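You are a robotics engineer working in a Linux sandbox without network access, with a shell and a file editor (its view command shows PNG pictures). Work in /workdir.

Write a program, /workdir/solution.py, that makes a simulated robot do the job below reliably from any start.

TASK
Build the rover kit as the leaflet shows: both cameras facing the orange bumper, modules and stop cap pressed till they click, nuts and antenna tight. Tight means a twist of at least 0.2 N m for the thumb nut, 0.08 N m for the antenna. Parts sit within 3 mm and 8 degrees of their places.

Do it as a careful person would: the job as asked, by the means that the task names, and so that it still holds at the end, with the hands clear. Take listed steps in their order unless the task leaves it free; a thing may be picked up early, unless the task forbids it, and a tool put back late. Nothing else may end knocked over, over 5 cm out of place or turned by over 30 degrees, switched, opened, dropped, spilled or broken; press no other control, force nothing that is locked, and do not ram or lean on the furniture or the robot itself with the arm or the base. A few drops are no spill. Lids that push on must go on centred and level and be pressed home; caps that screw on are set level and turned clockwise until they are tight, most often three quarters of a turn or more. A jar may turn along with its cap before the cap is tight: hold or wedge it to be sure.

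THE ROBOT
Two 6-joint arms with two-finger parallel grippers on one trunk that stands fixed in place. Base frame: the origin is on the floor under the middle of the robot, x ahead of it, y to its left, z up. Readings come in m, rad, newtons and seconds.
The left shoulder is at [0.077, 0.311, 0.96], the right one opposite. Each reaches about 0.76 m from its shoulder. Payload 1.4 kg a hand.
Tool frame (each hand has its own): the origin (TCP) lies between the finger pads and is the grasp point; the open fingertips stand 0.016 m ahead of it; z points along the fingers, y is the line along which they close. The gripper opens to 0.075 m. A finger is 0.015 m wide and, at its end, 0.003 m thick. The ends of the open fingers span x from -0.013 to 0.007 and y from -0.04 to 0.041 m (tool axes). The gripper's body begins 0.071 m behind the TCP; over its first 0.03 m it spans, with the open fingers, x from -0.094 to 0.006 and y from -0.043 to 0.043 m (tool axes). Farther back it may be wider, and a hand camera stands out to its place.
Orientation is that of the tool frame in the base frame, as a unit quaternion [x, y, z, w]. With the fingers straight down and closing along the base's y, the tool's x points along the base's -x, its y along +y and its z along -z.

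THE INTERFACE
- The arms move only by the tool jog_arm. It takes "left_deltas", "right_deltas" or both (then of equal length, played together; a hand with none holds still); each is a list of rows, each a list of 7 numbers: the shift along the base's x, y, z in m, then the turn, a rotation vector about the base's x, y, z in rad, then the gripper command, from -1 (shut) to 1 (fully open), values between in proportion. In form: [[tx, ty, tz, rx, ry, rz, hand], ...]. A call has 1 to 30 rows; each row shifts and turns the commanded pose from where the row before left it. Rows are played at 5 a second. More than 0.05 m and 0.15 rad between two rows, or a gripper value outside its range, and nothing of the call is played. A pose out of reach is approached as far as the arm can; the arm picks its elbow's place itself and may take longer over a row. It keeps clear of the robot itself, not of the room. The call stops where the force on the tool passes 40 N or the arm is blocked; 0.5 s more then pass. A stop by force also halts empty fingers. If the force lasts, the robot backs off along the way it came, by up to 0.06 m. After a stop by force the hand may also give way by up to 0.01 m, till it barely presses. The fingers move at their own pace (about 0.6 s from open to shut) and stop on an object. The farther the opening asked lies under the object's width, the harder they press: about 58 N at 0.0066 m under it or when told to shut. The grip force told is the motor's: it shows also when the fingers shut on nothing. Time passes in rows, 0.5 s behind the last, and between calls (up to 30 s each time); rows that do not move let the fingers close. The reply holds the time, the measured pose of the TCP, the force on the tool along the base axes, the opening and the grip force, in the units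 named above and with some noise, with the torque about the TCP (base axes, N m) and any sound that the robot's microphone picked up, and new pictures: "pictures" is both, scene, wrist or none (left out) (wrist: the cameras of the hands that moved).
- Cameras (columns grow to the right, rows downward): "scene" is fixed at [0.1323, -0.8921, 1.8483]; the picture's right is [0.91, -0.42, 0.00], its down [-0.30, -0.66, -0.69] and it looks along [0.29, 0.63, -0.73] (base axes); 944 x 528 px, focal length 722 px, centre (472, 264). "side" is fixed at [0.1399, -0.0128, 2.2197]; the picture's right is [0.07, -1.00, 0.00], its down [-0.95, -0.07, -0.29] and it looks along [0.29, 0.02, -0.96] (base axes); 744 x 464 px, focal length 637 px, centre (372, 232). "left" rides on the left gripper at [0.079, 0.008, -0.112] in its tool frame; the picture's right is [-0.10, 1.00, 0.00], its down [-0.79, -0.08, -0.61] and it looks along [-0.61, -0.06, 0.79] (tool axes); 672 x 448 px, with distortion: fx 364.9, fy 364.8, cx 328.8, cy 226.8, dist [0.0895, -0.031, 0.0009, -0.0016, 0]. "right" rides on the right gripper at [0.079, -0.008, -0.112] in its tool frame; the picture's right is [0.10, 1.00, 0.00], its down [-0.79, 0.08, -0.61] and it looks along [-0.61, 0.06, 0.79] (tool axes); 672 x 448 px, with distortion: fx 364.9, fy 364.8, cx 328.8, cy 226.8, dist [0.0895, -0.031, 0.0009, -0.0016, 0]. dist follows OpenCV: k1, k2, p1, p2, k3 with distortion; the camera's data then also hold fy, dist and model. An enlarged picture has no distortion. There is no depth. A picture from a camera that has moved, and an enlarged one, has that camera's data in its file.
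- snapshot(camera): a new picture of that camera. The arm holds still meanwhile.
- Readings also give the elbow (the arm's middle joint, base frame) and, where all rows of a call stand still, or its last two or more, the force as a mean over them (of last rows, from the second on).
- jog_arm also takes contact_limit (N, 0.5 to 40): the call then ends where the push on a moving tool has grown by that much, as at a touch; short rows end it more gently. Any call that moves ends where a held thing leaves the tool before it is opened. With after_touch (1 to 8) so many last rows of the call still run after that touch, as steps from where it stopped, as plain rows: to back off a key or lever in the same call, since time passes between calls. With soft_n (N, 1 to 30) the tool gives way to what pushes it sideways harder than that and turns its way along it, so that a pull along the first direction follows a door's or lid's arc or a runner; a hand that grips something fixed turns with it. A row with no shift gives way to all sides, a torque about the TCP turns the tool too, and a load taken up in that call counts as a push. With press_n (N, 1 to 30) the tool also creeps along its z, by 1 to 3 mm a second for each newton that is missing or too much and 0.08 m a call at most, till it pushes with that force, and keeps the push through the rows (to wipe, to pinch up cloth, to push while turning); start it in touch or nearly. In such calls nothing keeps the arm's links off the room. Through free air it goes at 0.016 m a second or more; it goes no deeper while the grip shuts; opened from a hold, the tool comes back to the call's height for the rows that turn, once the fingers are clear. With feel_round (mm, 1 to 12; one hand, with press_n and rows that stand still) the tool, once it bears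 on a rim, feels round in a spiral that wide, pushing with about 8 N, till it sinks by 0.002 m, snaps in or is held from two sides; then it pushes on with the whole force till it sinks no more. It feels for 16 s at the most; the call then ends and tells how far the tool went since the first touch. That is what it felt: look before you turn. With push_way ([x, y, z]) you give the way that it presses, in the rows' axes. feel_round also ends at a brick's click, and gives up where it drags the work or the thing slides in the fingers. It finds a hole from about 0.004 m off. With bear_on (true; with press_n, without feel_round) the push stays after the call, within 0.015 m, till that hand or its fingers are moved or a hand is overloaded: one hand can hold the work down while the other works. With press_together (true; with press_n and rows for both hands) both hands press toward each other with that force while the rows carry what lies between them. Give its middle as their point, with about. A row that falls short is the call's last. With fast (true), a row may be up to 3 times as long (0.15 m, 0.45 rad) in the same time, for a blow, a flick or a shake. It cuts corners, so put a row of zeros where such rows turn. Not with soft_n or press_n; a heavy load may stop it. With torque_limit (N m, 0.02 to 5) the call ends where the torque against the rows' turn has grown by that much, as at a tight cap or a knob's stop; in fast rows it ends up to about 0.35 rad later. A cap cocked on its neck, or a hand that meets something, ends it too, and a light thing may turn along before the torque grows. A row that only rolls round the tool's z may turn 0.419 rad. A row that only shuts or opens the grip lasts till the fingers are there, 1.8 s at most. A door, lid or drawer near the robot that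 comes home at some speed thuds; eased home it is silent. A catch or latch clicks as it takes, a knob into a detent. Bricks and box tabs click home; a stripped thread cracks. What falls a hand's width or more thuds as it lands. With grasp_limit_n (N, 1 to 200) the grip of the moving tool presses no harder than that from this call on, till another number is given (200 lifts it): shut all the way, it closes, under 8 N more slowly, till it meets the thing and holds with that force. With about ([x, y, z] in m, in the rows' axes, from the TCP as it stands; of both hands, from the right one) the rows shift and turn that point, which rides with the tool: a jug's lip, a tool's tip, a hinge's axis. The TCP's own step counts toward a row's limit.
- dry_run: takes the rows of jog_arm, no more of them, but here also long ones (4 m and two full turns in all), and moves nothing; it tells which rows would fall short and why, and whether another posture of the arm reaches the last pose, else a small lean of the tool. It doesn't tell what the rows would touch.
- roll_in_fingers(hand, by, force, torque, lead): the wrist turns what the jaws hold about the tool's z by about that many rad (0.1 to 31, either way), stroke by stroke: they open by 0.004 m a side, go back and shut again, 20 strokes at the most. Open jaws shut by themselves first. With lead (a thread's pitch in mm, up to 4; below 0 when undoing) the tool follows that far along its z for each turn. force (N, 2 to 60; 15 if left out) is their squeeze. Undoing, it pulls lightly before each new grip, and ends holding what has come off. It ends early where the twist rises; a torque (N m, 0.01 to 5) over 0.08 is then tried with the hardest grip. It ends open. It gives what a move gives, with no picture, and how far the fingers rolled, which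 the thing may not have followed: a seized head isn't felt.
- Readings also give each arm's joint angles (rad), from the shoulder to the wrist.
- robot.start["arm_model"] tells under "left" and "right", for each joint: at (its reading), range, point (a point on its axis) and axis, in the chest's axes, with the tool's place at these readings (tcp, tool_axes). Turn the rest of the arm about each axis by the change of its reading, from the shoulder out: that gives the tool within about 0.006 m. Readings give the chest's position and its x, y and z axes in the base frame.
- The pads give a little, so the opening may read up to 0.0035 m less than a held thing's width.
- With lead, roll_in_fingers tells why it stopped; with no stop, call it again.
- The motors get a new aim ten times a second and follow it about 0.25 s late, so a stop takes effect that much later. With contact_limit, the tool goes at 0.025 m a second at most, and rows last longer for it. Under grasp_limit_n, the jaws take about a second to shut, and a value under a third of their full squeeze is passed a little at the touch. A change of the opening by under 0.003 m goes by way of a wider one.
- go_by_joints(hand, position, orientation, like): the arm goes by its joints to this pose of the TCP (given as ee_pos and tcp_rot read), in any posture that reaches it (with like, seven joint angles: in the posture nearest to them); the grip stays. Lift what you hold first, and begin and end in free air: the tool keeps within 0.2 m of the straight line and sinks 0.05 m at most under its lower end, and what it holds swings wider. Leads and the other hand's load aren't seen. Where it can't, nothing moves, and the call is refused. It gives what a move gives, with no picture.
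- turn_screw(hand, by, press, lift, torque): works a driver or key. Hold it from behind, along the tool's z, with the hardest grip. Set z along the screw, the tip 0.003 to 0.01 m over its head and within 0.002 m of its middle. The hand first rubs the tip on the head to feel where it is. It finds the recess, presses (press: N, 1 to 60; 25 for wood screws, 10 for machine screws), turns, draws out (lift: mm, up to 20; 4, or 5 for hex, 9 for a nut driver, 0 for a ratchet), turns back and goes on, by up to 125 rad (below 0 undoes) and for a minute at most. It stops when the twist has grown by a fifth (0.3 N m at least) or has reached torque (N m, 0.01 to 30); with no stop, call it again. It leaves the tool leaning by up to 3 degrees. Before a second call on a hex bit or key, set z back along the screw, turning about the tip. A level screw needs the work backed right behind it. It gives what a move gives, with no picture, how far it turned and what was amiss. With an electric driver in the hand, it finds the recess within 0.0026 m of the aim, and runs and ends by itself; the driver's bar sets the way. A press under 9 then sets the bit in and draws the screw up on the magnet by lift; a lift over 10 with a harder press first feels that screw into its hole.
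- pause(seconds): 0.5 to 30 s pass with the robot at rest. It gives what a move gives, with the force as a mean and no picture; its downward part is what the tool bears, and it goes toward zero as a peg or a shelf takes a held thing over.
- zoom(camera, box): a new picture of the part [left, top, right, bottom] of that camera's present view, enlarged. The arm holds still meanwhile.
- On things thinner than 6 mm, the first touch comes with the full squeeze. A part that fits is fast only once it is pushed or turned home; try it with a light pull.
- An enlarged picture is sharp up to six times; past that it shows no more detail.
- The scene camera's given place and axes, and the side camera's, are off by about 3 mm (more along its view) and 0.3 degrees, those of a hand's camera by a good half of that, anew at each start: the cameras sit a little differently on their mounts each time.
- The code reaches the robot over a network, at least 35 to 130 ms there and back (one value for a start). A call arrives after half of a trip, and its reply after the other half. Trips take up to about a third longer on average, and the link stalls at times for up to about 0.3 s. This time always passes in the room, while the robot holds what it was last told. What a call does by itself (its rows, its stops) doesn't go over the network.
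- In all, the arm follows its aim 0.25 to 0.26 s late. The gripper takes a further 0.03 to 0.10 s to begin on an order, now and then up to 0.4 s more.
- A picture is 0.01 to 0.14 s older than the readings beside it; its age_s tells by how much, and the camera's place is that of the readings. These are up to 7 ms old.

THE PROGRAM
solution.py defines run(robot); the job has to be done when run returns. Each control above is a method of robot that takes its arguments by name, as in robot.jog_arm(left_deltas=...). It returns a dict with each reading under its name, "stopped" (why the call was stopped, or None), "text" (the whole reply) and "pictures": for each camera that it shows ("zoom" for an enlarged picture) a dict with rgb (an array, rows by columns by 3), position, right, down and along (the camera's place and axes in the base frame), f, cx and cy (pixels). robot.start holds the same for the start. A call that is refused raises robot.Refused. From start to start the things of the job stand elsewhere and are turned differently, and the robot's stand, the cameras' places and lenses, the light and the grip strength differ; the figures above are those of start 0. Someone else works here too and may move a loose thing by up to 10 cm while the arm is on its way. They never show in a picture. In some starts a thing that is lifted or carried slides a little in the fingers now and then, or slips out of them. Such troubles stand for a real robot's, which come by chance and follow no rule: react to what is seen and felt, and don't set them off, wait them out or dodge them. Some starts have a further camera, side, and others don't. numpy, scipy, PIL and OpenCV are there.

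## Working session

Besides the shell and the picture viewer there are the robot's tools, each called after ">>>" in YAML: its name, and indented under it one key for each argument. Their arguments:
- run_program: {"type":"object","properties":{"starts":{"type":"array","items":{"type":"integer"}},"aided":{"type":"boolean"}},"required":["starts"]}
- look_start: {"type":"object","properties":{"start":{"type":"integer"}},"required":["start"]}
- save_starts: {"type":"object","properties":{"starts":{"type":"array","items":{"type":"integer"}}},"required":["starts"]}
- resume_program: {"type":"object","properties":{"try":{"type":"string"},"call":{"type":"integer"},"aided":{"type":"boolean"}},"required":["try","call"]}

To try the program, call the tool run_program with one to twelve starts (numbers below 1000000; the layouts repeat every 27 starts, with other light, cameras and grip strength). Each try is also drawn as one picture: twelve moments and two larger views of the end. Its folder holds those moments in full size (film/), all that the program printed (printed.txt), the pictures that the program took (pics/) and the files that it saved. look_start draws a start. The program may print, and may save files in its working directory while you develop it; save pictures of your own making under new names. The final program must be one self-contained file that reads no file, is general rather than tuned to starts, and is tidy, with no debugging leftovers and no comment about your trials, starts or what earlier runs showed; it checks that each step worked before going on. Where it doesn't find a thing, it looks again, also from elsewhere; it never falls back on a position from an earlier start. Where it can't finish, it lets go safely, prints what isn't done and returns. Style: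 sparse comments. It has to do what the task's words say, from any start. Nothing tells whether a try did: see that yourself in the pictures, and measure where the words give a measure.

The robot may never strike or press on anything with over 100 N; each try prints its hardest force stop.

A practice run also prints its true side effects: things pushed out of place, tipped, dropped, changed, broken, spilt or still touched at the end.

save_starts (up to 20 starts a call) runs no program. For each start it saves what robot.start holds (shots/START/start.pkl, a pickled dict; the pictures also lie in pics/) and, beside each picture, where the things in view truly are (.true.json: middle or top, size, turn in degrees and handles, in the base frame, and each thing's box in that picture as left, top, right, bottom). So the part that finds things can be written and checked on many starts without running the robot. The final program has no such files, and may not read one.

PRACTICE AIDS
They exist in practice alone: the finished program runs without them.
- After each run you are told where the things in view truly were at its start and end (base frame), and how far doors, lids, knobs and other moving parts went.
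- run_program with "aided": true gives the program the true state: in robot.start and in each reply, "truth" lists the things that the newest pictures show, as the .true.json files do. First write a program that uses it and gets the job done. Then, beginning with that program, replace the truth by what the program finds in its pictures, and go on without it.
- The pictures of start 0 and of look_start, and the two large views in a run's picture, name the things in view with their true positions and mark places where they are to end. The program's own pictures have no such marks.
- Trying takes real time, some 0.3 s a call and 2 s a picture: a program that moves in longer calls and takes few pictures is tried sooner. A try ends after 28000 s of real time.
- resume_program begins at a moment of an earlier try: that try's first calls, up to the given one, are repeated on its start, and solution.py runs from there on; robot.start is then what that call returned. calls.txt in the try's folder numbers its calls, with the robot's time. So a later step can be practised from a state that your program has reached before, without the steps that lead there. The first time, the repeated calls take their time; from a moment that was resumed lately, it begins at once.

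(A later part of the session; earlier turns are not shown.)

```bash
cd /workdir; cat src/a_geom.py; sed -n 1,200p src/c_vision.py
```

```text
"""Builds the rover kit: edge models are fitted to the pictures, and parts are set by sight and by feel."""
import re
from contextlib import suppress
from functools import cached_property, lru_cache

import cv2
import numpy as np
from scipy.sparse.csgraph import dijkstra
from scipy.spatial import ConvexHull
from scipy.spatial.distance import cdist
from scipy.spatial.transform import Rotation

MM = 0.001
DEG = np.pi / 180
UP = np.array([0.0, 0.0, 1.0])
BENCH = 0.74


# ---------------------------------------------------------------- poses

def turn(v):
    x, y, z = v
    a = np.sqrt(x * x + y * y + z * z)
    K = np.array([[0, -z, y], [z, 0, -x], [-y, x, 0]])
    if a < 1e-9:
        return np.eye(3) + K
    return np.eye(3) + np.sin(a) / a * K + (1 - np.cos(a)) / a ** 2 * K @ K


def rotvec(R):
    return Rotation.from_matrix(R).as_rotvec()


def pose(p=(0, 0, 0), R=None):
    T = np.eye(4)
    T[:3, 3] = p
    if R is not None:
        T[:3, :3] = R
    return T


def flat(x, y, z, yaw=0.0):
    return pose((x, y, z), turn((0, 0, yaw)))


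def inv(T):
    return pose(-T[:3, :3].T @ T[:3, 3], T[:3, :3].T)


def twist(d):
    return pose(d[:3], turn(d[3:]))


def untwist(T):
    return np.r_[T[:3, 3], rotvec(T[:3, :3])]


def apply(T, P):
    return np.asarray(P) @ T[:3, :3].T + T[:3, 3]


def shifted(T, d):
    return pose(T[:3, 3] + d, T[:3, :3])


def swung(T, centre, v):
    """T turned by the rotation vector v about a point."""
    return pose(centre, turn(v)) @ pose(-np.asarray(centre)) @ T


def between(A, B, s):
    return pose(A[:3, 3] + s * (B[:3, 3] - A[:3, 3]), turn(s * rotvec(B[:3, :3] @ A[:3, :3].T)) @ A[:3, :3])


def yaw_of(T):
    return np.arctan2(T[1, 0] - T[0, 1], T[0, 0] + T[1, 1])


def lean_of(T):
    return np.arccos(np.clip(T[2, 2], -1, 1))


def wrap(a, period=2 * np.pi):
    return (a + period / 2) % period - period / 2


def unit(v):
    return v / np.maximum(np.linalg.norm(v, axis=-1, keepdims=True), 1e-12)


def spread(side, up, lean, yaw):
    """Standard deviations of a pose, from mm and degrees."""
    return np.array([side * MM, side * MM, up * MM, lean * DEG, lean * DEG, yaw * DEG])


def adjoint(T):
    A = np.zeros((6, 6))
    A[:3, :3] = A[3:, 3:] = T[:3, :3]
    A[:3, 3:] = np.cross(T[:3, 3], T[:3, :3].T).T
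    return A


class Frame:
    def __init__(self, local=None, parent=None):
        self.local = np.eye(4) if local is None else local
        self.parent = parent
        self.gain = np.eye(6)

    @property
    def T(self):
        return self.local if self.parent is None else self.parent.T @ self.local

    def chain(self):
        return [self] + (self.parent.chain() if self.parent else [])

    def put(self, T):
        self.local = T if self.parent is None else inv(self.parent.T) @ T

    def nudge(self, d):
        self.local = self.local @ twist(d)


class Body(Frame):
    def __init__(self, name, model, local=None, parent=None):
        super().__init__(local, parent)
        self.name, self.model = name, model


class Belief:
    """One joint Gaussian over the errors of all frames: cameras, arms and parts."""

    def __init__(self):
        self.frames, self.P = [], np.zeros((0, 0))

    def at(self, frame):
        if frame not in self.frames:
            self.frames.append(frame)
            self.P = np.pad(self.P, (0, 6))
        i = 6 * self.frames.index(frame)
        return slice(i, i + 6)

    def loosen(self, frame, sigma, keep=1.0, axes=None):
        s = self.at(frame)
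        self.P[s] *= keep
        self.P[:, s] *= keep
        self.widen([frame], np.diag(sigma) if axes is None else adjoint(inv(frame.T) @ axes) * sigma)

    def widen(self, frames, A):
        """Adds independent errors; each column tells how one of them moves the frames."""
        s = np.r_[tuple(self.at(f) for f in frames)]
        self.P[np.ix_(s, s)] += A @ A.T

    def relative(self, frame, other):
        """Maps the errors of all frames to that of one frame as seen from another."""
        A, back = np.zeros((6, len(self.P))), inv(frame.T)
        for sign, end in ((1, frame), (-1, other)):
            for f in end.chain() if end else []:
                if f in self.frames:
                    A[:, self.at(f)] += sign * adjoint(back @ f.T) @ f.gain
        return A

    def doubt(self, frame, other):
        A = self.relative(frame, other)
        return np.sqrt(np.maximum(np.diag(A @ self.P @ A.T), 0))

    def attach(self, frame, parent):
        s, A, T = self.at(frame), self.relative(frame, parent), frame.T
        self.P[s] = A @ self.P
        self.P[:, s] = self.P @ A.T
        frame.parent = parent
        frame.put(T)

    def nudge(self, step):
        for frame, d in zip(self.frames, step.reshape(-1, 6)):
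            frame.nudge(d)

    def know(self, frame, local, sigma):
        """Takes in that the frame has this place on its parent, within sigma along its own axes."""
        s = self.at(frame)
        K = self.P[:, s] @ np.linalg.inv(self.P[s, s] + np.diag(sigma ** 2))
        self.nudge(K @ untwist(inv(frame.local) @ local))
        self.P = self.P - K @ self.P[s]
        self.P = (self.P + self.P.T) / 2

    def save(self):
        return self.P.copy(), [(f, dict(vars(f))) for f in self.frames]

    def restore(self, saved):
        self.P, self.frames = saved[0].copy(), [f for f, _ in saved[1]]
        for f, state in saved[1]:
            vars(f).update(state)


# ---------------------------------------------------------------- models (given in mm)

class Solid:
    def __init__(self, corners, colour):
        self.corners = np.asarray(corners, float) * MM
        hull = ConvexHull(self.corners)
        self.planes = hull.equations[np.unique(hull.equations.round(6), axis=0, return_index=True)[1]]
        self.rims = [np.delete(face, k) for i, face in enumerate(hull.simplices) for k, j in enumerate(hull.neighbors[i])
                     if i < j and hull.equations[i, :3] @ hull.equations[j, :3] < 0.9999]
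        self.middle = (self.corners.min(0) + self.corners.max(0)) / 2
        self.radius = np.linalg.norm(self.corners - self.middle, axis=1).max()
        self.tone = np.full(3, np.nan) if colour is None else tone_of(np.array(colour, np.float32))


def tone_of(rgb):
    return np.log(rgb.astype(np.float32) + 14)


class Model:
    """Convex solids that hide things, with the edges that a camera may see."""

    def __init__(self):
        self.solids, self.cones = [], []
        self.points, self.ways = np.zeros((0, 3)), np.zeros((0, 3))

    def hull(self, corners, colour):
        self.solids.append(Solid(corners, colour))
        self.corners = np.vstack([s.corners for s in self.solids])
        self.middle = (self.corners.min(0) + self.corners.max(0)) / 2
        self.radius = np.linalg.norm(self.corners - self.middle, axis=1).max()
        return self

    @cached_property
    def skin(self):
        """Points along the edges of the solids."""
        lines = [s.corners[pair] for s in self.solids for pair in s.rims]
        points = np.vstack([np.linspace(a, b, int(np.linalg.norm(b - a) / (3.5 * MM)) + 2) for a, b in lines])
        return points[np.unique(np.round(points / (2.5 * MM)), axis=0, return_index=True)[1]]

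    def distance(self, points, most):
        points = points[np.all((points > self.corners.min(0) - most) & (points < self.corners.max(0) + most), 1)]
        for s in self.solids if len(points) else []:
            near = points[((points - s.middle) ** 2).sum(1) < (s.radius + max(most, 0)) ** 2]
            if len(near):
                most = min(most, (near @ s.planes[:, :3].T + s.planes[:, 3]).max(1).min())
        return most

    def edge(self, points, ways):
        self.points = np.vstack([self.points, points * MM])
        self.ways = np.vstack([self.ways, unit(ways)])

    def line(self, a, b):
        a, b = np.array(a, float), np.array(b, float)
        n = max(1, int(np.linalg.norm(b - a) / 2 - 0.3))
        self.edge(a + (np.arange(n)[:, None] + 1) / (n + 1) * (b - a), np.tile(b - a, (n, 1)))

    def loop(self, corners):
        for a, b in zip(corners, corners[1:] + corners[:1]):
            self.line(a, b)

    def arc(self, x, y, z, r, start=0, end=360):
        n = max(16, int(r * (end - start) * DEG / 2))
        a = (start + (np.arange(n) + 0.5) / n * (end - start)) * DEG
        c, s = np.cos(a), np.sin(a)
        self.edge(np.c_[x + r * c, y + r * s, z + 0 * a], np.c_[-s, c, 0 * a])

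    def lens(self, x, y, z, r):
        a = np.linspace(0, 2 * np.pi, max(16, int(np.pi * r)), endpoint=False)
        self.edge(np.c_[x + r * np.cos(a), y + 0 * a, z + r * np.sin(a)], np.c_[-np.sin(a), 0 * a, np.cos(a)])

    def prism(self, outline, low, high, colour, edges='lhs'):
        for mark, z in (('l', low), ('h', high)):
            if mark in edges:
                self.loop([(x, y, z) for x, y in outline])
        if 's' in edges:
            for x, y in outline:
                self.line((x, y, low), (x, y, high))
        return self.hull([(x, y, z) for x, y in outline for z in (low, high)], colour)

    def box(self, x, y, long, wide, low, high, colour, edges='lhs'):
        return self.prism(oblong(x, y, long, wide), low, high, colour, edges)

    def tray(self, x, y, long, wide, wall, low, high, colour):
        for s in (-1, 1):
            self.box(x + s * (long - wall) / 2, y, wall, wide, low, high, colour, '')
            self.box(x, y + s * (wide - wall) / 2, long, wall, low, high, colour, '')
        for less in (0, 2 * wall):
            for z in (low, high):
                self.loop([(a, b, z) for a, b in oblong(x, y, long - less, wide - less)])
        for a, b in oblong(x, y, long, wide):
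            self.line((a, b, low), (a, b, high))
        return self

    def drum(self, x, y, r, low, high, colour, edges='lhs', top=None):
        top = r if top is None else top
        a = np.arange(0, 2 * np.pi, np.pi / (24 if r > 40 else 10))
        for mark, z, radius in (('l', low, r), ('h', high, top)):
            if mark in edges:
                self.arc(x, y, z, radius)
        if 's' in edges:
            self.cones.append(np.array([x, y, r, top, low, high]) * MM)
        return self.hull(np.vstack([np.c_[x + k * np.cos(a), y + k * np.sin(a), z + 0 * a]
                                    for k, z in ((r, low), (top, high))]), colour)

    def outline(self, eye):
        """Edge points and directions, with the silhouettes of round solids as seen from eye."""
        points, ways = [self.points], [self.ways]
        for x, y, r, top, low, high in self.cones:
            n = max(1, int((high - low) / (2 * MM) - 0.3))
            s = (np.arange(n) + 1) / (n + 1)
            at_eye = r + (top - r) * (eye[2] - low) / (high - low)
            c = at_eye / max(np.hypot(eye[0] - x, eye[1] - y), 1e-9)
            if abs(c) < 1:
                for side in (-1, 1):
                    a = np.arctan2(eye[1] - y, eye[0] - x) + side * np.arccos(c)
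                    A = np.array([x + r * np.cos(a), y + r * np.sin(a), low])
                    B = np.array([x + top * np.cos(a), y + top * np.sin(a), high])
                    points.append(A + s[:, None] * (B - A))
                    ways.append(np.tile(unit(B - A), (n, 1)))
        return np.vstack(points), np.vstack(ways)


def oblong(x, y, long, wide):
    return [(x + a * long / 2, y + b * wide / 2) for a, b in ((-1, -1), (1, -1), (1, 1), (-1, 1))]


def cast(bodies, eye, rays, inset=0.0):
    """Distance to the first solid along each ray, its tone and its number (-1: none)."""
    depth = np.full(len(rays), np.inf)
    tone = np.full((len(rays), 3), np.nan)
    which = np.full(len(rays), -1)
    for b, body in enumerate(bodies):
        T = body.T
        o, local = (eye - T[:3, 3]) @ T[:3, :3], rays @ T[:3, :3]
        m = body.model.middle - o
        if not np.any(m @ m - (local @ m) ** 2 < body.model.radius ** 2):
            continue
        for s, solid in enumerate(body.model.solids):
            m = solid.middle - o
            k = np.flatnonzero(m @ m - (local @ m) ** 2 < solid.radius ** 2)
            if not len(k):
                continue
            rate = local[k] @ solid.planes[:, :3].T
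            rate[np.abs(rate) < 1e-12] = 1e-12
            t = -(solid.planes[:, :3] @ o + solid.planes[:, 3] + inset) / rate
            enter, leave = np.where(rate < 0, t, -np.inf).max(1), np.where(rate > 0, t, np.inf).min(1)
            hit = (enter < leave) & (enter > 0) & (enter < depth[k])
            k = k[hit]
            depth[k], tone[k], which[k] = enter[hit], solid.tone, 100 * b + s
    return depth, tone, which


def clearance(movers, others, most=0.02):
    """The least distance between two sets of bodies, up to most."""
    others = [(b.model, b.T) for b in others]
    for body in movers:
        a, back = body.model, inv(body.T)
        for b, T in others:
            T = back @ T
            if np.linalg.norm(apply(T, b.middle) - a.middle) < a.radius + b.radius + most:
                most = b.distance(apply(inv(T), a.skin), most)
                if b.radius < 0.25:
                    most = a.distance(apply(T, b.skin), most)
    return most


# ---------------------------------------------------------------- pictures and fitting

def camera_pose(pic):
    u, _, vt = np.linalg.svd(np.c_[pic['right'], pic['down'], pic['along']])
    return pose(pic['position'], u @ vt)


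class View:
    """An enlarged picture (these have no distortion), and the frame of the camera that took it."""

    def __init__(self, pic, frame, gain=1.0):
        self.frame, self.f, self.rgb = frame, float(pic['f']), pic['rgb']
        self.centre = np.array([pic['cx'], pic['cy']]) - 0.5
        self.size = np.array(self.rgb.shape[1::-1])
        self.image = cv2.GaussianBlur(np.float32(self.rgb * np.float32(gain)), (0, 0), 0.6)
        self.slopes = {}

    def balance(self):
        """The gain that gives the bench its usual colour, or None if too little of it shows."""
        grid = np.stack(np.meshgrid(np.linspace(0.42, 0.8, 40), np.linspace(-0.5, 0.45, 90), [BENCH]), -1).reshape(-1, 3)
        uv, z = self.project(grid)
        uv = uv[self.inside(uv) & (z > 0.05)]
        if len(uv) < 300:
            return None
        rgb = sample(self.image, uv[None])[0]
        t = tone_of(rgb)
        green = t[:, 1] - (t[:, 0] + t[:, 2]) / 2
        bench = (green > 0.05) & (green < 0.3) & (t.mean(1) > 4.3) & (t[:, 1] - t[:, 0] > -0.06)
        return (np.array(GREEN) / np.median(rgb[bench], 0)).astype(np.float32) if bench.sum() > 150 else None

    def project(self, X):
        c = apply(inv(self.frame.T), X)
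        return self.f * c[..., :2] / np.maximum(c[..., 2:], 1e-3) + self.centre, c[..., 2]

    def rays(self, uv):
        return unit(np.c_[(uv - self.centre) / self.f, np.ones(len(uv))]) @ self.frame.T[:3, :3].T

    def inside(self, uv):
        return ((uv > 3) & (uv < self.size - 4)).all(-1)

    def slope(self, blur):
        if blur not in self.slopes:
            soft = cv2.GaussianBlur(tone_of(self.image), (0, 0), blur)
            self.slopes[blur] = [blur * 2.5 * g for g in np.gradient(soft, axis=(1, 0))]
        return self.slopes[blur]


def sample(image, uv):
    uv = uv.astype(np.float32)
    return cv2.remap(image, uv[..., 0], uv[..., 1], cv2.INTER_LINEAR, borderMode=cv2.BORDER_REPLICATE)


def hue_first(d):
    """A difference of tones with its brightness, which shading changes, played down."""
    return d - 0.55 * d.mean(-1, keepdims=True)


def strength(step, expect):
    """From 0 to 1: how well steps of tone across edges agree with the expected ones."""
    size = np.linalg.norm(step, axis=-1)
    sure = np.clip((np.linalg.norm(expect, axis=-1) - 0.15) / 0.25, 0, 1)
    agree = np.clip(0.3 + (unit(hue_first(step)) * unit(expect)).sum(-1), 0.03, 1)
    return size ** 2 / (size ** 2 + (0.12 + 0.2 * sure) ** 2) * (0.6 * (1 - sure) + sure * agree)


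class Edges:
    """The visible edge points of one body in one view."""

    def __init__(self, view, body, scene, gap=4.0):
        self.view, self.body = view, body
        T, eye = body.T, view.frame.T[:3, 3]
        P, W = body.model.outline(apply(inv(T), eye))
        X = apply(T, P)
        uv, z = view.project(X)
        along = view.project(X + MM * W @ T[:3, :3].T)[0] - uv
        scale = view.f * MM / np.maximum(z, 1e-3)
        length = np.linalg.norm(along, axis=1)
        keep = (z > 0.03) & view.inside(uv) & (length > 0.15 * scale)
        share = np.cumsum(np.where(keep, np.minimum(1, 2 * length / gap), 0))
        keep &= np.diff(np.floor(np.r_[0, share + 1e-6])) > 0
        self.points = P[keep]
        if not keep.any():
            return
        uv, scale, along = uv[keep], scale[keep], unit(along[keep])
        normal = along[:, ::-1] * (-1, 1)
        others = [b for b in scene if b is not body] + [body]
        seen = cast(others, eye, view.rays(uv), 0.25 * MM)[0] > np.linalg.norm(X[keep] - eye, axis=1) - 0.2 * MM
        self.points, uv, self.normal, self.scale = self.points[seen], uv[seen], normal[seen], scale[seen]
        aside = self.normal * np.maximum(1.0, 0.6 * self.scale)[:, None]
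        rays = view.rays(np.vstack([uv - aside, uv + aside]))
        _, tone, which = cast(others, eye, rays)
        ground = eye + rays * ((BENCH - eye[2]) / np.minimum(rays[:, 2], -1e-6))[:, None]
        tone[(which < 0) & (ground[:, 0] > 0.4) & (ground[:, 0] < 0.8)] = tone_of(np.array(GREEN))
        n = len(uv)
        self.expect = hue_first(np.nan_to_num(tone[n:] - tone[:n]))
        self.border = which[:n] != which[n:]

    def __len__(self):
        return len(self.points)

    def place(self):
        return self.view.project(apply(self.body.T, self.points))[0]

    def jacobian(self):
        """How the points move in the picture with a twist of the body: n x 2 x 6."""
        T = inv(self.view.frame.T) @ self.body.T
        c = apply(T, self.points)
        a = self.view.f / c[:, 2, None, None] * (T[:2, :3] - (c[:, :2] / c[:, 2:])[:, :, None] * T[2, :3])
        return np.concatenate([a, np.cross(self.points[:, None], a)], axis=2)

    def measure(self, reach):
        """Notes the likeliest edges within reach pixels across each point."""
        self.start = self.place()
        s = np.arange(-reach - 2, reach + 3.0)
        line = self.start[:, None] + s[:, None] * self.normal[:, None]
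        along = (self.normal[:, ::-1] * (1, -1))[:, None]
        rgb = sum(sample(self.view.image, line + k * along) for k in (-1.5, 0, 1.5)) / 3
        tone = tone_of(rgb)
        good = strength(tone[:, 2:] - tone[:, :-2], self.expect[:, None] * 0.999)[:, 1:-1]
        rise = np.linalg.norm(rgb[:, 2:] - rgb[:, :-2], axis=2)
        a, b, c = rise[:, :-2], rise[:, 1:-1], rise[:, 2:]
        good = np.where((b >= a) & (b > c) & self.view.inside(line[:, 2:-2]), good, 0)
        where = s[2:-2] + 0.5 * (a - c) / np.minimum(a - 2 * b + c, -1e-6)
        best = np.argsort(-good, axis=1)[:, :5]
        self.found, self.good = np.take_along_axis(where, best, 1), np.take_along_axis(good, best, 1)

    def match(self, slack):
        """Offsets to the measured edges, how far each is believed, and their noise."""
        noise = np.hypot(0.5, 0.25 * self.scale)
        d = self.found - ((self.place() - self.start) * self.normal).sum(1)[:, None]
        w = self.good * np.exp(-0.5 * np.minimum(d ** 2 / (noise ** 2 + slack ** 2)[:, None], 60))
        total = w.sum(1)
        return (w * d).sum(1) / (total + 1e-12), total / (total + 0.12), noise

    def evidence(self, slack):
        """Information on the body's pose, capped for the errors that all of its edges share."""
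        d, weight, noise = self.match(slack)
        J = (self.jacobian() * self.normal[:, :, None]).sum(1)
        w = 0.3 * weight / (noise ** 2 + 0.3 * slack ** 2)
        H, g = J.T @ (w[:, None] * J), J.T @ (w * d)
        middle = self.points.mean(0)
        sight = apply(inv(self.body.T), self.view.frame.T[:3, 3]) - middle
        size = np.ptp(self.points, axis=0).max() + 5 * MM
        bias = 0.06 * MM + 0.1 * MM / self.scale.mean()
        A = adjoint(pose(middle)) * np.r_[[bias] * 3, [2 * bias / size] * 3]
        depth = np.r_[sight, 0, 0, 0] * 2 * bias / size
        cap = np.linalg.inv(np.eye(6) + H @ (A @ A.T + np.outer(depth, depth)))
        return cap @ H, cap @ g

    def support(self):
        return self.match(0.6)[1]


def search(belief, edges, tries=1200):
    """Coarse alignment: draws errors in the directions that show most, and keeps to the best."""
    stride = max(1, sum(map(len, edges)) // 250)
    moves = [e.jacobian()[::stride] @ belief.relative(e.body, e.view.frame) for e in edges]
    total = sum(map(len, moves))
    J = np.concatenate(moves).reshape(2 * total, -1) / np.sqrt(total)
    size, ways = np.linalg.eigh(J @ belief.P @ J.T)
    main = np.flatnonzero(size > 1.2 ** 2)[-7:]
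    if size[-1] < 2.5 ** 2:
        return np.zeros(len(belief.P))
    basis = belief.P @ J.T @ ways[:, main] / np.sqrt(size[main])
    moves = [m @ basis for m in moves]
    rng = np.random.default_rng(0)
    draws, width = 1.3 * rng.normal(size=(tries * len(main) // 6, len(main))), 1.0
    draws[0] = 0
    for _ in range(5):
        score = -0.002 * (draws ** 2).sum(1)
        for e, m in zip(edges, moves):
            normal = e.normal[::stride]
            reach = width * np.sqrt((m ** 2).sum((1, 2)).mean())
            blur = min((1.5, 2.5, 4.0, 6.0), key=lambda b: abs(b - reach / 5))
            uv = e.place()[::stride] + (draws @ m.reshape(-1, len(main)).T).reshape(len(draws), -1, 2)
            gx, gy = (sample(g, uv) for g in e.view.slope(blur))
            across = gx * normal[:, :1] + gy * normal[:, 1:]
            skew = np.abs(gx * normal[:, 1:] - gy * normal[:, :1]).sum(-1) / (np.abs(across).sum(-1) + 1e-3)
            score += (strength(across, e.expect[::stride]) / (1 + 4 * skew ** 2) * e.view.inside(uv)).sum(1) / total
        best = draws[np.argsort(-score)[:12]]
        width *= 0.5
        n = 50 * len(main)
        draws = best[rng.integers(0, 12, n)] + rng.normal(size=(n, len(main))) * width * 0.6
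        draws[:12] = best
    return basis @ best[0]


def fit(belief, views, bodies, scene, tries=1200):
    """Updates the belief so that the bodies' edges lie on those in the views; returns the edges."""
    def gather():
        return [e for e in (Edges(v, b, scene) for v in views for b in bodies) if len(e) > 5]

    edges = gather()
    if not edges:
        return []
    P, x = belief.P, search(belief, edges, tries)
    belief.nudge(x)
    for span in (8, 4):
        edges = gather() if x.any() else edges
        for e in edges:
```

```bash
cd /workdir/runs; for s in 30 9 14 11 10 4 8 15 13 6 16 7; do echo "=== $s"; grep -v "move n\|  track\|grip w\|confirm\|PART\|calibrate\|offsets" 023_start$s/printed.txt | grep -i "checkpoint\|FAILED\|CRASH\|^the \|wall\|RECOVER\|RELAY\|DRAG" | sed 's/==== checkpoint //' | tr '\n' '|' | cut -c1-1500; echo; done
```

```text
=== 30
55/69 1 base|75/105 2 driver|101/146 3 battery|129/187 4 short spacer|160/231 5 short spacer|191/278 6 short spacer|219/316 7 plywood deck|246/355 8 stereo camera|286/448 9 turn of the base|307/500 10 computer|307/500 > DRAG|the computer is not where it was|310/512 > RECOVER|319/524 > DRAG|355/592 11 long spacer|383/634 12 long spacer|412/678 13 long spacer|439/726 14 top deck|464/764 15 nut|464/764 > RELAY|620/1214 16 nut|761/1619 17 nut|880/2044 18 stop cap|908/2095 19 lidar|935/2138 20 antenna|the antenna is not where it was|1025/2326 > RECOVER|the antenna is not to be seen|1141/2456 > RECOVER|the antenna is not to be seen|1255/2581 > RECOVER|the antenna is not to be seen|1367/2709 > RECOVER|the antenna is not to be seen|1476/2824 > RECOVER|the antenna is not to be seen|1586/2944 FAILED (going on) the antenna could not be fitted|1586/2944 21 mast|1586/2944 finish|1588/2954 end|1588/2954 wall {'jog_arm':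 4339, 'pause': 266, 'zoom': 1365} cpu 683|

=== 9
32/46 1 base|50/77 2 driver|84/125 3 battery|108/164 4 short spacer|149/231 5 short spacer|183/289 6 short spacer|227/351 7 plywood deck|255/394 8 stereo camera|the stereo camera is not where it was|299/480 > RECOVER|382/591 > RELAY|the stereo camera is out of reach|382/591 > RELAY|the stereo camera is out of reach|382/591 > RELAY|the stereo camera is out of reach|382/591 > RELAY|the stereo camera is out of reach|382/591 > RELAY|the stereo camera is out of reach|382/591 FAILED the stereo camera could not be fitted|382/591 wall {'jog_arm': 667, 'pause': 107, 'zoom': 336} cpu 215|

=== 14
39/57 1 base|59/92 2 driver|86/135 3 battery|the battery is not where it was|89/148 > RECOVER|127/212 4 short spacer|157/258 5 short spacer|186/310 6 short spacer|215/351 7 plywood deck|242/393 8 stereo camera|242/393 > RELAY|304/544 9 turn of the base|322/590 10 computer|322/590 > DRAG|359/658 11 long spacer|385/700 12 long spacer|415/749 13 long spacer|444/798 14 top deck|470/840 15 nut|470/840 > RELAY|the nut is not where it was|615/1184 > RECOVER|the nut is not where it was|631/1219 > RECOVER|the nut is not where it was|646/1249 > RECOVER|the nut is not where it was|661/1279 > RECOVER|the nut is not where it was|676/1310 > RECOVER|the nut is not where it was|691/1341 FAILED (going on) the nut could not be fitted|691/1341 16 nut|822/1769 17 nut|915/2142 18 stop cap|958/2209 19 lidar|993/2273 20 antenna|the antenna is not where it was|1216/2771 > RECOVER|the antenna is not to be seen|1327/2898 > RECOVER|the antenna is not to be seen|1434/3034 > RECOVER|the antenna is not to be seen|1541/3157 > RECOVER|the antenna is not to be seen|1649/3282 > RECOVER|the antenna is not to be seen|1757/3400 FAILED (going on) the antenna could not be fitted|1757/3400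 21 mast|1757/3400 finish|1759/3410 end|1759/3410 wall {'jog_arm': 5432, 'pause': 332, 'zoom': 1530} cpu 782|

=== 11
40/54 1 base|59/84 2 driver|91/130 3 battery|118/170 4 short spacer|150/228 5 short spacer|178/277 6 short spacer|207/317 7 plywood deck|233/356 8 stereo camera|233/356 > RELAY|288/451 FAILED the stereo camera could not be fitted|288/451 wall {'jog_arm': 580, 'pause': 76, 'zoom': 189} cpu 122|

=== 10
39/56 1 base|59/92 2 driver|85/137 3 battery|109/176 4 short spacer|137/220 5 short spacer|170/279 6 short spacer|198/322 7 plywood deck|227/366 8 stereo camera|227/366 > RELAY|the stereo camera is not where it was|285/494 > RECOVER|the stereo camera is not where it was|325/589 > RECOVER|the stereo camera is not to be seen|442/744 > RECOVER|543/883 > RELAY|the stereo camera is out of reach|543/883 > RELAY|the stereo camera is out of reach|543/883 > RELAY|the stereo camera is out of reach|543/883 FAILED the stereo camera could not be fitted|543/883 wall {'jog_arm': 770, 'pause': 110, 'zoom': 596} cpu 351|

=== 4
37/52 1 base|56/83 2 driver|82/123 3 battery|the battery slipped out|91/145 > RECOVER|132/210 4 short spacer|161/254 5 short spacer|191/304 6 short spacer|220/349 7 plywood deck|247/391 8 stereo camera|281/442 9 turn of the base|316/520 10 computer|316/520 > DRAG|353/595 11 long spacer|381/638 12 long spacer|410/687 13 long spacer|437/734 14 top deck|461/771 15 nut|461/771 > RELAY|the nut was missed by the fingers|469/786 > RECOVER|477/796 > RELAY|the nut is out of reach|477/796 > RELAY|the nut is out of reach|477/796 > RELAY|the nut is out of reach|477/796 > RELAY|the nut is out of reach|477/796 > RELAY|the nut is out of reach|477/796 FAILED (going on) the nut could not be fitted|477/796 16 nut|477/796 > RELAY|the nut is out of reach|477/796 > RELAY|the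 nut is out of reach|477/796 > RELAY|the nut is out of reach|477/796 > RELAY|the nut is out of reach|477/796 > RELAY|the nut is out of reach|477/796 > RELAY|the nut is out of reach|477/796 FAILED (going on) the nut could not be fitted|477/796 17 nut|477/796 > RELAY|the nut is out of reach|477/796 > RELAY|the nut is out of reach|477/796 > RELAY|the nut is out of reach|477/796 > RELAY|the nut is out of reach|477/796 > RELAY|the nut is out of reach|477/796 > RELAY|the nut is out of reach|477/796 FAILED (going on) the nut could not be fitted|477/796 18 stop cap|515/885 19 lidar|541/929 20 antenna|652/1237 21 mast|the mast was missed by the fingers|661/1256 > RECOVER|the mast was missed by the fingers|677/1289 > RECOVER|the mast wa

=== 8
41/57 1 base|58/86 2 driver|84/126 3 battery|110/163 4 short spacer|145/214 5 short spacer|173/266 6 short spacer|208/310 7 plywood deck|234/350 8 stereo camera|the stereo camera is not where it was|237/356 > RECOVER|271/425 9 turn of the base|292/474 10 computer|292/474 > DRAG|327/545 11 long spacer|353/585 12 long spacer|381/632 13 long spacer|408/679 14 top deck|434/720 15 nut|434/720 > RELAY|641/1173 16 nut|790/1620 17 nut|883/2003 18 stop cap|924/2070 19 lidar|952/2115 20 antenna|1181/2617 21 mast|1181/2617 finish|1183/2623 end|1183/2623 wall {'jog_arm': 4828, 'pause': 254, 'zoom': 505} cpu 380|

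=== 15
41/56 1 base|60/90 2 driver|92/135 3 battery|121/176 4 short spacer|156/222 5 short spacer|185/264 6 short spacer|218/306 7 plywood deck|246/346 8 stereo camera|290/441 9 turn of the base|311/487 10 computer|311/487 > DRAG|346/553 11 long spacer|373/590 12 long spacer|402/630 13 long spacer|430/677 14 top deck|456/714 15 nut|456/714 > RELAY|594/1108 16 nut|726/1546 17 nut|834/1918 18 stop cap|862/1959 19 lidar|862/1959 > DRAG|the lidar is not where it was|875/1988 > RECOVER|888/2001 > DRAG|the lidar is not where it was|891/2025 > RECOVER|the lidar is not to be seen|965/2126 > RECOVER|the lidar is not to be seen|1037/2217 > RECOVER|the lidar is not to be seen|1109/2305 > RECOVER|the lidar is not to be seen|1181/2398 FAILED (going on) the lidar could not be fitted|1181/2398 20 antenna|1293/2665 21 mast|1392/2813 FAILED (going on) the mast could not be fitted|1392/2813 finish|1394/2821 end|1394/2821 wall {'jog_arm': 4537, 'pause': 253, 'zoom': 792} cpu 516|

=== 13
31/40 1 base|48/68 2 driver|85/122 3 battery|114/160 4 short spacer|144/203 5 short spacer|175/248 6 short spacer|206/296 7 plywood deck|235/339 8 stereo camera|285/436 9 turn of the base|306/483 10 computer|306/483 > DRAG|341/559 11 long spacer|366/598 12 long spacer|393/638 13 long spacer|420/685 14 top deck|446/724 15 nut|446/724 > RELAY|599/1187 16 nut|744/1639 17 nut|840/2029 18 stop cap|880/2090 19 lidar|909/2136 20 antenna|the antenna is not where it was|1243/2772 > RECOVER|1272/2821 21 mast|1272/2821 finish|1274/2830 end|1274/2830 wall {'jog_arm': 5090, 'pause': 255, 'zoom': 512} cpu 407|

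=== 6
31/42 1 base|51/75 2 driver|88/128 3 battery|112/162 4 short spacer|142/204 5 short spacer|175/251 6 short spacer|203/290 7 plywood deck|233/332 8 stereo camera|273/421 9 turn of the base|311/503 10 computer|311/503 > DRAG|349/588 11 long spacer|381/640 12 long spacer|409/683 13 long spacer|438/732 14 top deck|464/774 15 nut|464/774 > RELAY|628/1235 16 nut|757/1610 17 nut|859/2004 18 stop cap|902/2066 19 lidar|933/2115 20 antenna|985/2217 21 mast|the mast was missed by the fingers|995/2237 > RECOVER|the mast was missed by the fingers|1011/2272 > RECOVER|the mast was missed by the fingers|1026/2306 > RECOVER|the mast was missed by the fingers|1042/2343 > RECOVER|the mast was missed by the fingers|1060/2382 > RECOVER|the mast was missed by the fingers|1074/2417 FAILED (going on) the mast could not be fitted|1074/2417 finish|1076/2426 end|1076/2426 wall {'jog_arm': 4019, 'pause': 206, 'zoom': 459} cpu 434|

=== 16
32/45 1 base|49/75 2 driver|74/115 3 battery|100/155 4 short spacer|130/199 5 short spacer|165/249 6 short spacer|192/288 7 plywood deck|219/330 8 stereo camera|266/426 9 turn of the base|287/475 10 computer|287/475 > DRAG|324/544 11 long spacer|353/594 12 long spacer|382/638 13 long spacer|415/692 14 top deck|441/732 15 nut|441/732 > RELAY|589/1181 16 nut|720/1569 17 nut|815/1944 18 stop cap|850/1999 19 lidar|879/2047 20 antenna|991/2370 21 mast|the mast was missed by the fingers|1003/2395 > RECOVER|the mast was missed by the fingers|1021/2433 > RECOVER|the mast was missed by the fingers|1038/2466 > RECOVER|the mast was missed by the fingers|1055/2500 > RECOVER|the mast was missed by the fingers|1071/2533 > RECOVER|the mast was missed by the fingers|1087/2566 FAILED (going on) the mast could not be fitted|1087/2566 finish|1089/2575 end|1089/2575 wall {'jog_arm':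 4332, 'pause': 214, 'zoom': 490} cpu 379|

=== 7
54/60 1 base|74/95 2 driver|106/138 3 battery|the battery is not where it was|109/147 > RECOVER|149/212 4 short spacer|179/254 5 short spacer|209/302 6 short spacer|236/339 7 plywood deck|263/377 8 stereo camera|304/471 9 turn of the base|325/518 10 computer|325/518 > DRAG|364/599 11 long spacer|390/640 12 long spacer|418/680 13 long spacer|448/726 14 top deck|479/768 15 nut|479/768 > RELAY|624/1221 16 nut|742/1610 17 nut|841/1985 18 stop cap|869/2028 19 lidar|892/2070 20 antenna|the antenna is not where it was|926/2147 > RECOVER|the antenna is not to be seen|1038/2289 > RECOVER|the antenna is not to be seen|1145/2405 > RECOVER|the antenna is not to be seen|1251/2520 > RECOVER|the antenna is not to be seen|1357/2638 > RECOVER|the antenna is not to be seen|1462/2746 FAILED (going on) the antenna could not be fitted|1462/2746 21 mast|1462/2746 finish|1464/2755 end|1464/2755 wall {'jog_arm': 4018, 'pause': 241, 'zoom': 1300} cpu 666|
```

```bash
cd /workdir/runs; sed -n '/checkpoint 8 stereo/,$p' 023_start9/printed.txt | head -90 | cut -c1-220
```

```text
255/394 ==== checkpoint 8 stereo camera
255/394 PLAN stereo camera 0.67 right tilt 44 head 98 1.7s
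258/402   track v[258] x1 all 0.66 base 0.52/225 stere 0.71/93 | moved -0.3 1.2 0.0 0.0 0.0 0.2
259/405     r move n 3 err 2.3 -0.2 1.8 0.1 -0.5 0.0 w 38.0
260/406     r move n 1 err -0.7 -0.3 -0.4 -0.1 0.2 0.0 w 38.0
261/407     r move n 3 err -2.0 -0.4 -0.5 -0.1 0.3 0.0 w 38.0
262/407     r move n 1 err 1.2 -0.4 -0.9 -0.1 -0.2 0.0 w 38.0
263/408     r grip w 23.1 57.8
264/410     r move n 4 err 0.0 0.6 0.3 0.1 0.1 -0.1 w 23.1
270/422   track v[269, 270] x4 all 0.66 base 0.73/279 long  0.16/49 stere 0.64/276 | moved -0.9 1.2 -2.6 2.8 -0.4 -0.3 | off 0.8 0.6 25.4 2.9 -0.8 -0.1
271/432     r move n 3 err 5.9 3.9 10.4 1.3 -2.2 0.1 w 23.4
274/433   track v[273, 274] x4 all 0.66 base 0.74/308 rack 0.44/34 long  0.24/52 long  0.30/26 stere 0.62/285 | moved -11.2 -5.9 -6.7 -0.7 1.1 -0.2 | off -4.3 -1.4 16.4 0.6 -1.1 -0.2
275/441    >> jog_arm [] stopped in row 4 (right hand): the force on the tool passed its limit at 40 N (the readings are from after the stop); the commanded pose is now the measured one
276/442     r move n 2 err -10.3 -4.8 -10.9 -0.6 1.3 -0.0 w 23.4
278/442   track v[277, 278] x2 all 0.58 base 0.66/395 plywo 0.28/431 rack 0.47/44 batte 0.22/16 stere 0.79/288 | moved -1.7 -4.0 -0.1 -0.0 -0.2 0.0 | off -12.5 -9.1 2.2 -0.6 1.2 0.0
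279/447    >> jog_arm [] stopped in row 7 (right hand): the force on the tool passed its limit at 40 N (the readings are from after the stop); the commanded pose is now the measured one
280/448     r move n 4 err -10.3 -6.2 -10.4 -0.2 1.4 0.2 w 23.4
282/448   track v[281, 282] x2 all 0.58 base 0.65/394 plywo 0.28/418 batte 0.19/16 stere 0.79/288 | moved -3.8 -2.7 -0.9 0.1 -0.1 -0.1 | off -14.6 -9.1 1.7 -0.1 1.3 0.1
283/453    >> jog_arm [] stopped in row 4 (right hand): the force on the tool passed its limit at 40 N (the readings are from after the stop); the commanded pose is now the measured one
284/455     r move n 5 err -25.3 -13.3 -31.2 -1.3 5.0 0.6 w 23.4
285/457     r move n 9 err -11.8 -3.8 -0.4 -0.3 0.1 -0.2 w 23.4
286/459     r move n 3 err -7.5 -3.2 -0.2 0.2 -0.9 0.2 w 23.4
287/461    >> jog_arm [] stopped in row 9 (right hand): the force on the tool passed its limit at 40 N (the readings are from after the stop); the commanded pose is now the measured one
288/462     r move n 17 err -12.3 -5.1 -4.4 -0.2 1.1 0.5 push [ 0.   0.  -1.4] F [6.2, 4.0, 2.7] M [-0.09, 0.09, -0.09] w 23.4
289/464    >> jog_arm [] stopped in row 5 (right hand): the force on the tool passed its limit at 40 N (the readings are from after the stop); the commanded pose is now the measured one
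290/465     r move n 4 err -9.0 -2.8 2.9 0.7 0.6 0.6 push [ 0  0 -2] F [4.0, 2.4, 0.1] M [-0.03, 0.03, 0.0] w 23.4
291/467    >> jog_arm [] stopped in row 4 (right hand): the force on the tool passed its limit at 40 N (the readings are from after the stop); the commanded pose is now the measured one
292/468     r move n 3 err -12.9 -5.4 -4.9 0.3 1.7 0.7 push [ 0.   0.  -3.5] F [8.6, 4.9, -0.1] M [-0.02, 0.12, 0.05] w 23.4
293/469     r move n 2 err 3.4 -0.7 7.0 -0.1 -1.5 -0.4 push [ 0.   0.  -0.4] F [6.9, 2.9, 1.8] M [-0.07, 0.05, -0.04] w 23.4
294/470     r grip w 48.6 0.4
295/472     r move n 4 err 3.6 1.4 8.5 0.0 -2.1 -0.4 w 48.6
298/473   track v[297, 298] x4 all 0.42 base 0.67/389 plywo 0.24/620 rack 0.36/58 long  0.17/43 stere 0.32/341 | moved 0.0 0.0 0.0 0.0 0.0 0.0 | off -13.4 -5.3 -5.0 0.3 1.7 0.7
299/480     r move n 4 err 3.1 0.4 5.5 0.1 -1.0 -0.1 w 48.6
the stereo camera is not where it was
299/480 > RECOVER
302/493 > REVIEW
307/494   track v[307] x4 all 0.50 base 0.67/252 plywo 0.36/479 long  0.44/68 stere 0.26/219 | moved 0.0 0.0 0.0 0.0 0.0 0.0 | off -13.4 -5.3 -5.0 0.3 1.7 0.7
308/494   track v[308] x4 all 0.52 base 0.66/305 plywo 0.36/565 long  0.45/68 stere 0.47/311 | moved -16.9 17.9 3.7 -4.2 -12.7 -0.6 | off -16.3 18.2 5.7 -4.2 -12.7 -0.6
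309/494   track v[309] x4 all 0.58 base 0.77/67 rack 0.30/19 stere 0.10/176 | moved 0.0 0.0 0.0 0.0 0.0 0.0
309/494   spot stereo camera None False
312/515   track v[312] x4 all 0.42 base 0.58/90 plywo 0.33/445 top d 0.49/74 rack 0.47/46 stere 0.26/168 | moved 0.0 0.0 0.0 0.0 0.0 0.0 | off -13.4 -5.3 -5.0 0.3 1.7 0.7
315/522   track v[315] x4 all 0.36 base 0.64/131 plywo 0.29/453 stere 0.07/223 | moved 0.0 0.0 0.0 0.0 0.0 0.0 | off -0.0 -0.0 2.0 0.0 0.0 0.0
318/531   track v[318] x4 all 0.63 stere 0.41/193 | moved 0.0 0.0 0.0 0.0 0.0 0.0
318/531   spot stereo camera left False
318/531 > FIND
322/531   confirm stereo camera scene False at 549 33 826 yaw -98 | v320:0.15/90 v320:0.14/123 v321:0.44/253 v321:0.45/192 v322:0.54/265 v322:0.23/220
327/542   confirm stereo camera left False at 549 33 826 yaw -98 | v326:0.04/171 v326:0.35/110 v327:0.11/133 v327:0.07/64
333/547   confirm stereo camera left False at 549 33 826 yaw -98 | v331:0.65/97 v331:0.64/74 v332:0.26/175 v332:0.46/203 v333:0.14/164 v333:0.17/113
339/554   confirm stereo camera left False at 549 33 826 yaw -98 | v337:0.05/185 v337:0.41/90 v338:0.55/65 v338:0.56/64 v339:0.22/207 v339:0.04/142
350/561   confirm stereo camera right False at 549 33 826 yaw -98 | v343:0.44/119 v343:0.26/66 v344:0.14/132 v344:0.10/186 v345:0.03/206 v345:0.06/119 v346:0.17/51 v346:0.50/147 v347:0.16/152 v347:0.49/157 v348:0.17/228 
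361/572   confirm stereo camera left False at 549 33 826 yaw -98 | v354:0.33/141 v354:0.44/151 v355:0.15/98 v355:0.11/173 v356:0.57/234 v356:0.13/61 v357:0.49/180 v357:0.34/182 v358:0.24/232 v358:0.19/199 v359:0.39/145 v
372/582   confirm stereo camera right False at 549 33 826 yaw -98 | v365:0.39/159 v365:0.14/84 v366:0.23/218 v366:0.39/113 v367:0.20/100 v367:0.29/79 v368:0.17/228 v368:0.27/132 v369:0.45/102 v369:0.08/198 v370:0.13/118 
382/591   confirm stereo camera left True at 814 375 740 yaw -177 | v376:0.24/194 v376:0.38/108 v377:0.60/95 v377:0.60/172 v378:0.21/171 v378:0.34/102 v379:0.20/177 v379:0.19/123 v380:0.14/70 v380:0.14/70 v381:0.01/63 v3
382/591 PLAN stereo camera 0.10 1.1s
382/591 > RELAY
the stereo camera is out of reach
382/591 PLAN stereo camera 0.10 1.4s
382/591 > RELAY
the stereo camera is out of reach
382/591 PLAN stereo camera 0.10 1.6s
382/591 > RELAY
the stereo camera is out of reach
382/591 PLAN stereo camera 0.10 1.5s
382/591 > RELAY
the stereo camera is out of reach
382/591 PLAN stereo camera 0.10 1.3s
382/591 > RELAY
the stereo camera is out of reach
382/591 FAILED the stereo camera could not be fitted
382/591 wall {'jog_arm': 667, 'pause': 107, 'zoom': 336} cpu 215
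                                                                                                                                                                                                                            
```

```bash
cd /workdir/runs; sed -n '/checkpoint 8 stereo/,$p' 023_start11/printed.txt | tail -52 | cut -c1-220
```

```text
233/356 ==== checkpoint 8 stereo camera
233/356 PLAN stereo camera 0.16 right tilt 36 head 93 2.4s
233/356 > RELAY
236/369   track v[236] x1 all 0.62 base 0.41/181 batte 0.47/19 stere 0.78/114 | moved -0.0 -0.8 0.0 0.0 -0.0 -0.3
237/371     r move n 3 err -1.3 0.8 -0.7 -0.1 0.2 -0.1 w 37.8
238/372     r move n 1 err -0.5 0.9 0.1 0.1 0.1 0.0 w 37.8
239/373     r move n 3 err -0.9 -0.6 -1.2 0.1 0.2 0.1 w 37.8
240/374     r grip w 23.1 59.3
241/375     r move n 4 err 1.4 0.0 -0.2 0.0 -0.4 0.1 w 23.1
241/375 > SET_DOWN
246/382   track v[245, 246] x1 all 0.70 base 0.47/164 stere 0.76/278 | moved 0.4 0.7 0.2 0.4 -0.1 -0.4 | off 0.5 1.3 23.9 0.5 0.1 -0.7
247/385     r move n 4 err -0.8 0.1 0.3 0.2 -0.1 -0.0 w 23.1
248/386     r move n 3 err 0.4 0.1 -0.1 0.1 0.2 0.1 push [ 0.  0. -1.] F [-2.0, 0.1, -0.2] M [0.04, 0.0, -0.02] w 23.1
249/387     r move n 2 err 0.1 0.0 -0.1 0.0 -0.1 0.1 push [ 0.   0.  -0.4] F [-2.3, 0.4, 1.3] M [0.1, 0.02, 0.03] w 23.1
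250/389     r grip w 48.4 0.0
251/390     r move n 4 err 0.7 -0.2 0.5 0.0 0.1 0.1 w 48.4
251/390 PLAN stereo camera 1.00 right tilt 44 head 93 0.1s
254/393   track v[254] x1 all 0.68 base 0.51/181 stere 0.79/119 | moved -0.0 0.3 0.0 -0.0 0.0 0.0 | off 0.2 0.5 0.0 -0.0 0.0 0.1
255/396     r move n 2 err -1.7 0.1 -0.8 0.1 0.3 0.4 w 38.1
256/397     r move n 1 err -0.3 -0.2 -1.9 -0.1 -0.1 -0.1 w 38.1
257/398     r move n 3 err -0.1 -0.6 -0.1 -0.1 0.1 -0.1 w 38.1
258/399     r grip w 23.2 59.2
259/400     r move n 4 err 2.0 -0.6 0.5 0.0 -0.4 0.2 w 23.2
264/414   track v[263, 264] x1 all 0.79 base 0.77/308 stere 0.81/263 | moved -0.0 -0.4 -0.6 -0.1 -0.5 0.0 | off 1.8 -1.0 28.6 0.1 -1.0 -0.1
265/417     r move n 4 err -0.7 -0.5 -2.7 0.0 0.3 0.1 w 23.2
268/418   track v[267, 268] x1 all 0.78 base 0.75/420 stere 0.80/277 | moved -0.2 0.5 0.2 -0.1 0.1 -0.2 | off -1.0 -0.0 10.6 -0.1 0.3 -0.1
269/420     r move n 1 err -0.5 0.2 0.5 -0.0 -0.0 0.3 w 23.2
270/424     r move n 15 err -0.9 -1.9 -4.7 -0.7 0.5 -0.4 push [ 0.   0.  -1.4] F [-2.5, -2.7, -0.8] M [0.02, -0.05, -0.02] w 23.2
271/425     r move n 3 err -0.2 -0.4 0.2 -0.2 -0.0 0.1 push [ 0  0 -2] F [-7.1, -4.5, 0.9] M [0.08, -0.01, -0.01] w 23.2
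272/426     r move n 3 err -1.4 -0.6 -2.6 -0.2 0.4 -0.1 push [ 0.   0.  -3.5] F [-0.7, 0.0, 1.2] M [0.04, -0.02, 0.0] w 23.2
273/427     r move n 2 err 0.9 0.2 2.5 0.3 0.1 -0.1 push [ 0.   0.  -0.4] F [-0.2, 0.0, 1.1] M [-0.06, -0.03, 0.0] w 23.2
274/428     r grip w 41.5 0.0
275/430     r move n 4 err -0.4 -0.3 -0.5 0.1 0.2 0.1 w 41.5
278/431   track v[277, 278] x1 all 0.77 base 0.75/398 stere 0.79/324 | moved 1.4 0.8 3.8 0.1 -0.7 -0.2 | off -0.1 0.2 1.2 -0.1 -0.3 -0.1
278/431 > TAP
281/444     r move n 3 err -1.0 0.2 0.3 -0.2 0.0 -0.1 w 8.6
282/445     r move n 4 err -2.6 -0.5 -4.9 -0.2 0.7 0.3 push [ 0.  0. -2.] F [-3.2, -2.3, 0.9] M [0.02, -0.06, -0.02] w 8.6
283/446     r move n 3 err -2.6 -1.5 -5.1 -0.5 0.8 0.0 push [ 0  0 -4] F [0.4, -0.1, 2.3] M [-0.01, -0.04, 0.0] w 8.6
284/447    >> jog_arm ['heard: snap'] 
284/447     r move n 3 err -3.9 -2.0 -6.7 -0.6 1.2 -0.0 push [ 0  0 -6] F [-0.1, 0.1, 2.3] M [0.02, -0.07, 0.03] w 8.6
285/448     r move n 2 err 0.9 0.3 2.2 0.1 -0.3 -0.1 push [0 0 0] F [-1.0, -0.2, -0.6] M [0.0, -0.03, 0.0] w 8.6
286/450     r move n 4 err 0.5 0.3 -0.3 0.1 -0.1 -0.0 w 8.6
288/451   track v[288] x3 all 0.55 base 0.67/149 plywo 0.36/400 stere 0.85/133 | moved 1.1 -0.0 -7.5 -0.4 -6.6 0.2 | off 0.8 -0.0 -6.3 -0.5 -6.9 0.2
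288/451 FAILED the stereo camera could not be fitted
288/451 wall {'jog_arm': 580, 'pause': 76, 'zoom': 189} cpu 122
                                                                                                                                                                                                                            
```

```bash
cd /workdir/runs/023_start9; cat ../../dev/mont.py; python3 ../../dev/mont.py /tmp/m.jpg 3 620 v0269.jpg v0270.jpg v0273.jpg v0274.jpg v0277.jpg v0278.jpg; sed -n 268,280p calls.txt | cut -c1-400
```

```text
import sys,cv2,numpy as np
out,cols,w=sys.argv[1],int(sys.argv[2]),int(sys.argv[3])
ims=[cv2.imread(f) for f in sys.argv[4:]]
ims=[cv2.resize(i,(w,int(i.shape[0]*w/i.shape[1])),interpolation=cv2.INTER_AREA) for i in ims]
h=max(i.shape[0] for i in ims)
ims=[np.pad(i,((0,h-i.shape[0]),(0,0),(0,0))) for i in ims]
while len(ims)%cols: ims.append(ims[0]*0)
cv2.imwrite(out,np.vstack([np.hstack(ims[i:i+cols]) for i in range(0,len(ims),cols)]))
268 422.0 s pause
269 422.0 s zoom
270 422.1 s zoom
271 432.2 s jog_arm
272 433.2 s pause
273 433.3 s zoom
274 433.4 s zoom
275 440.8 s jog_arm
276 441.9 s pause
277 442.0 s zoom
278 442.0 s zoom
279 447.4 s jog_arm
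280 448.5 s pause
```

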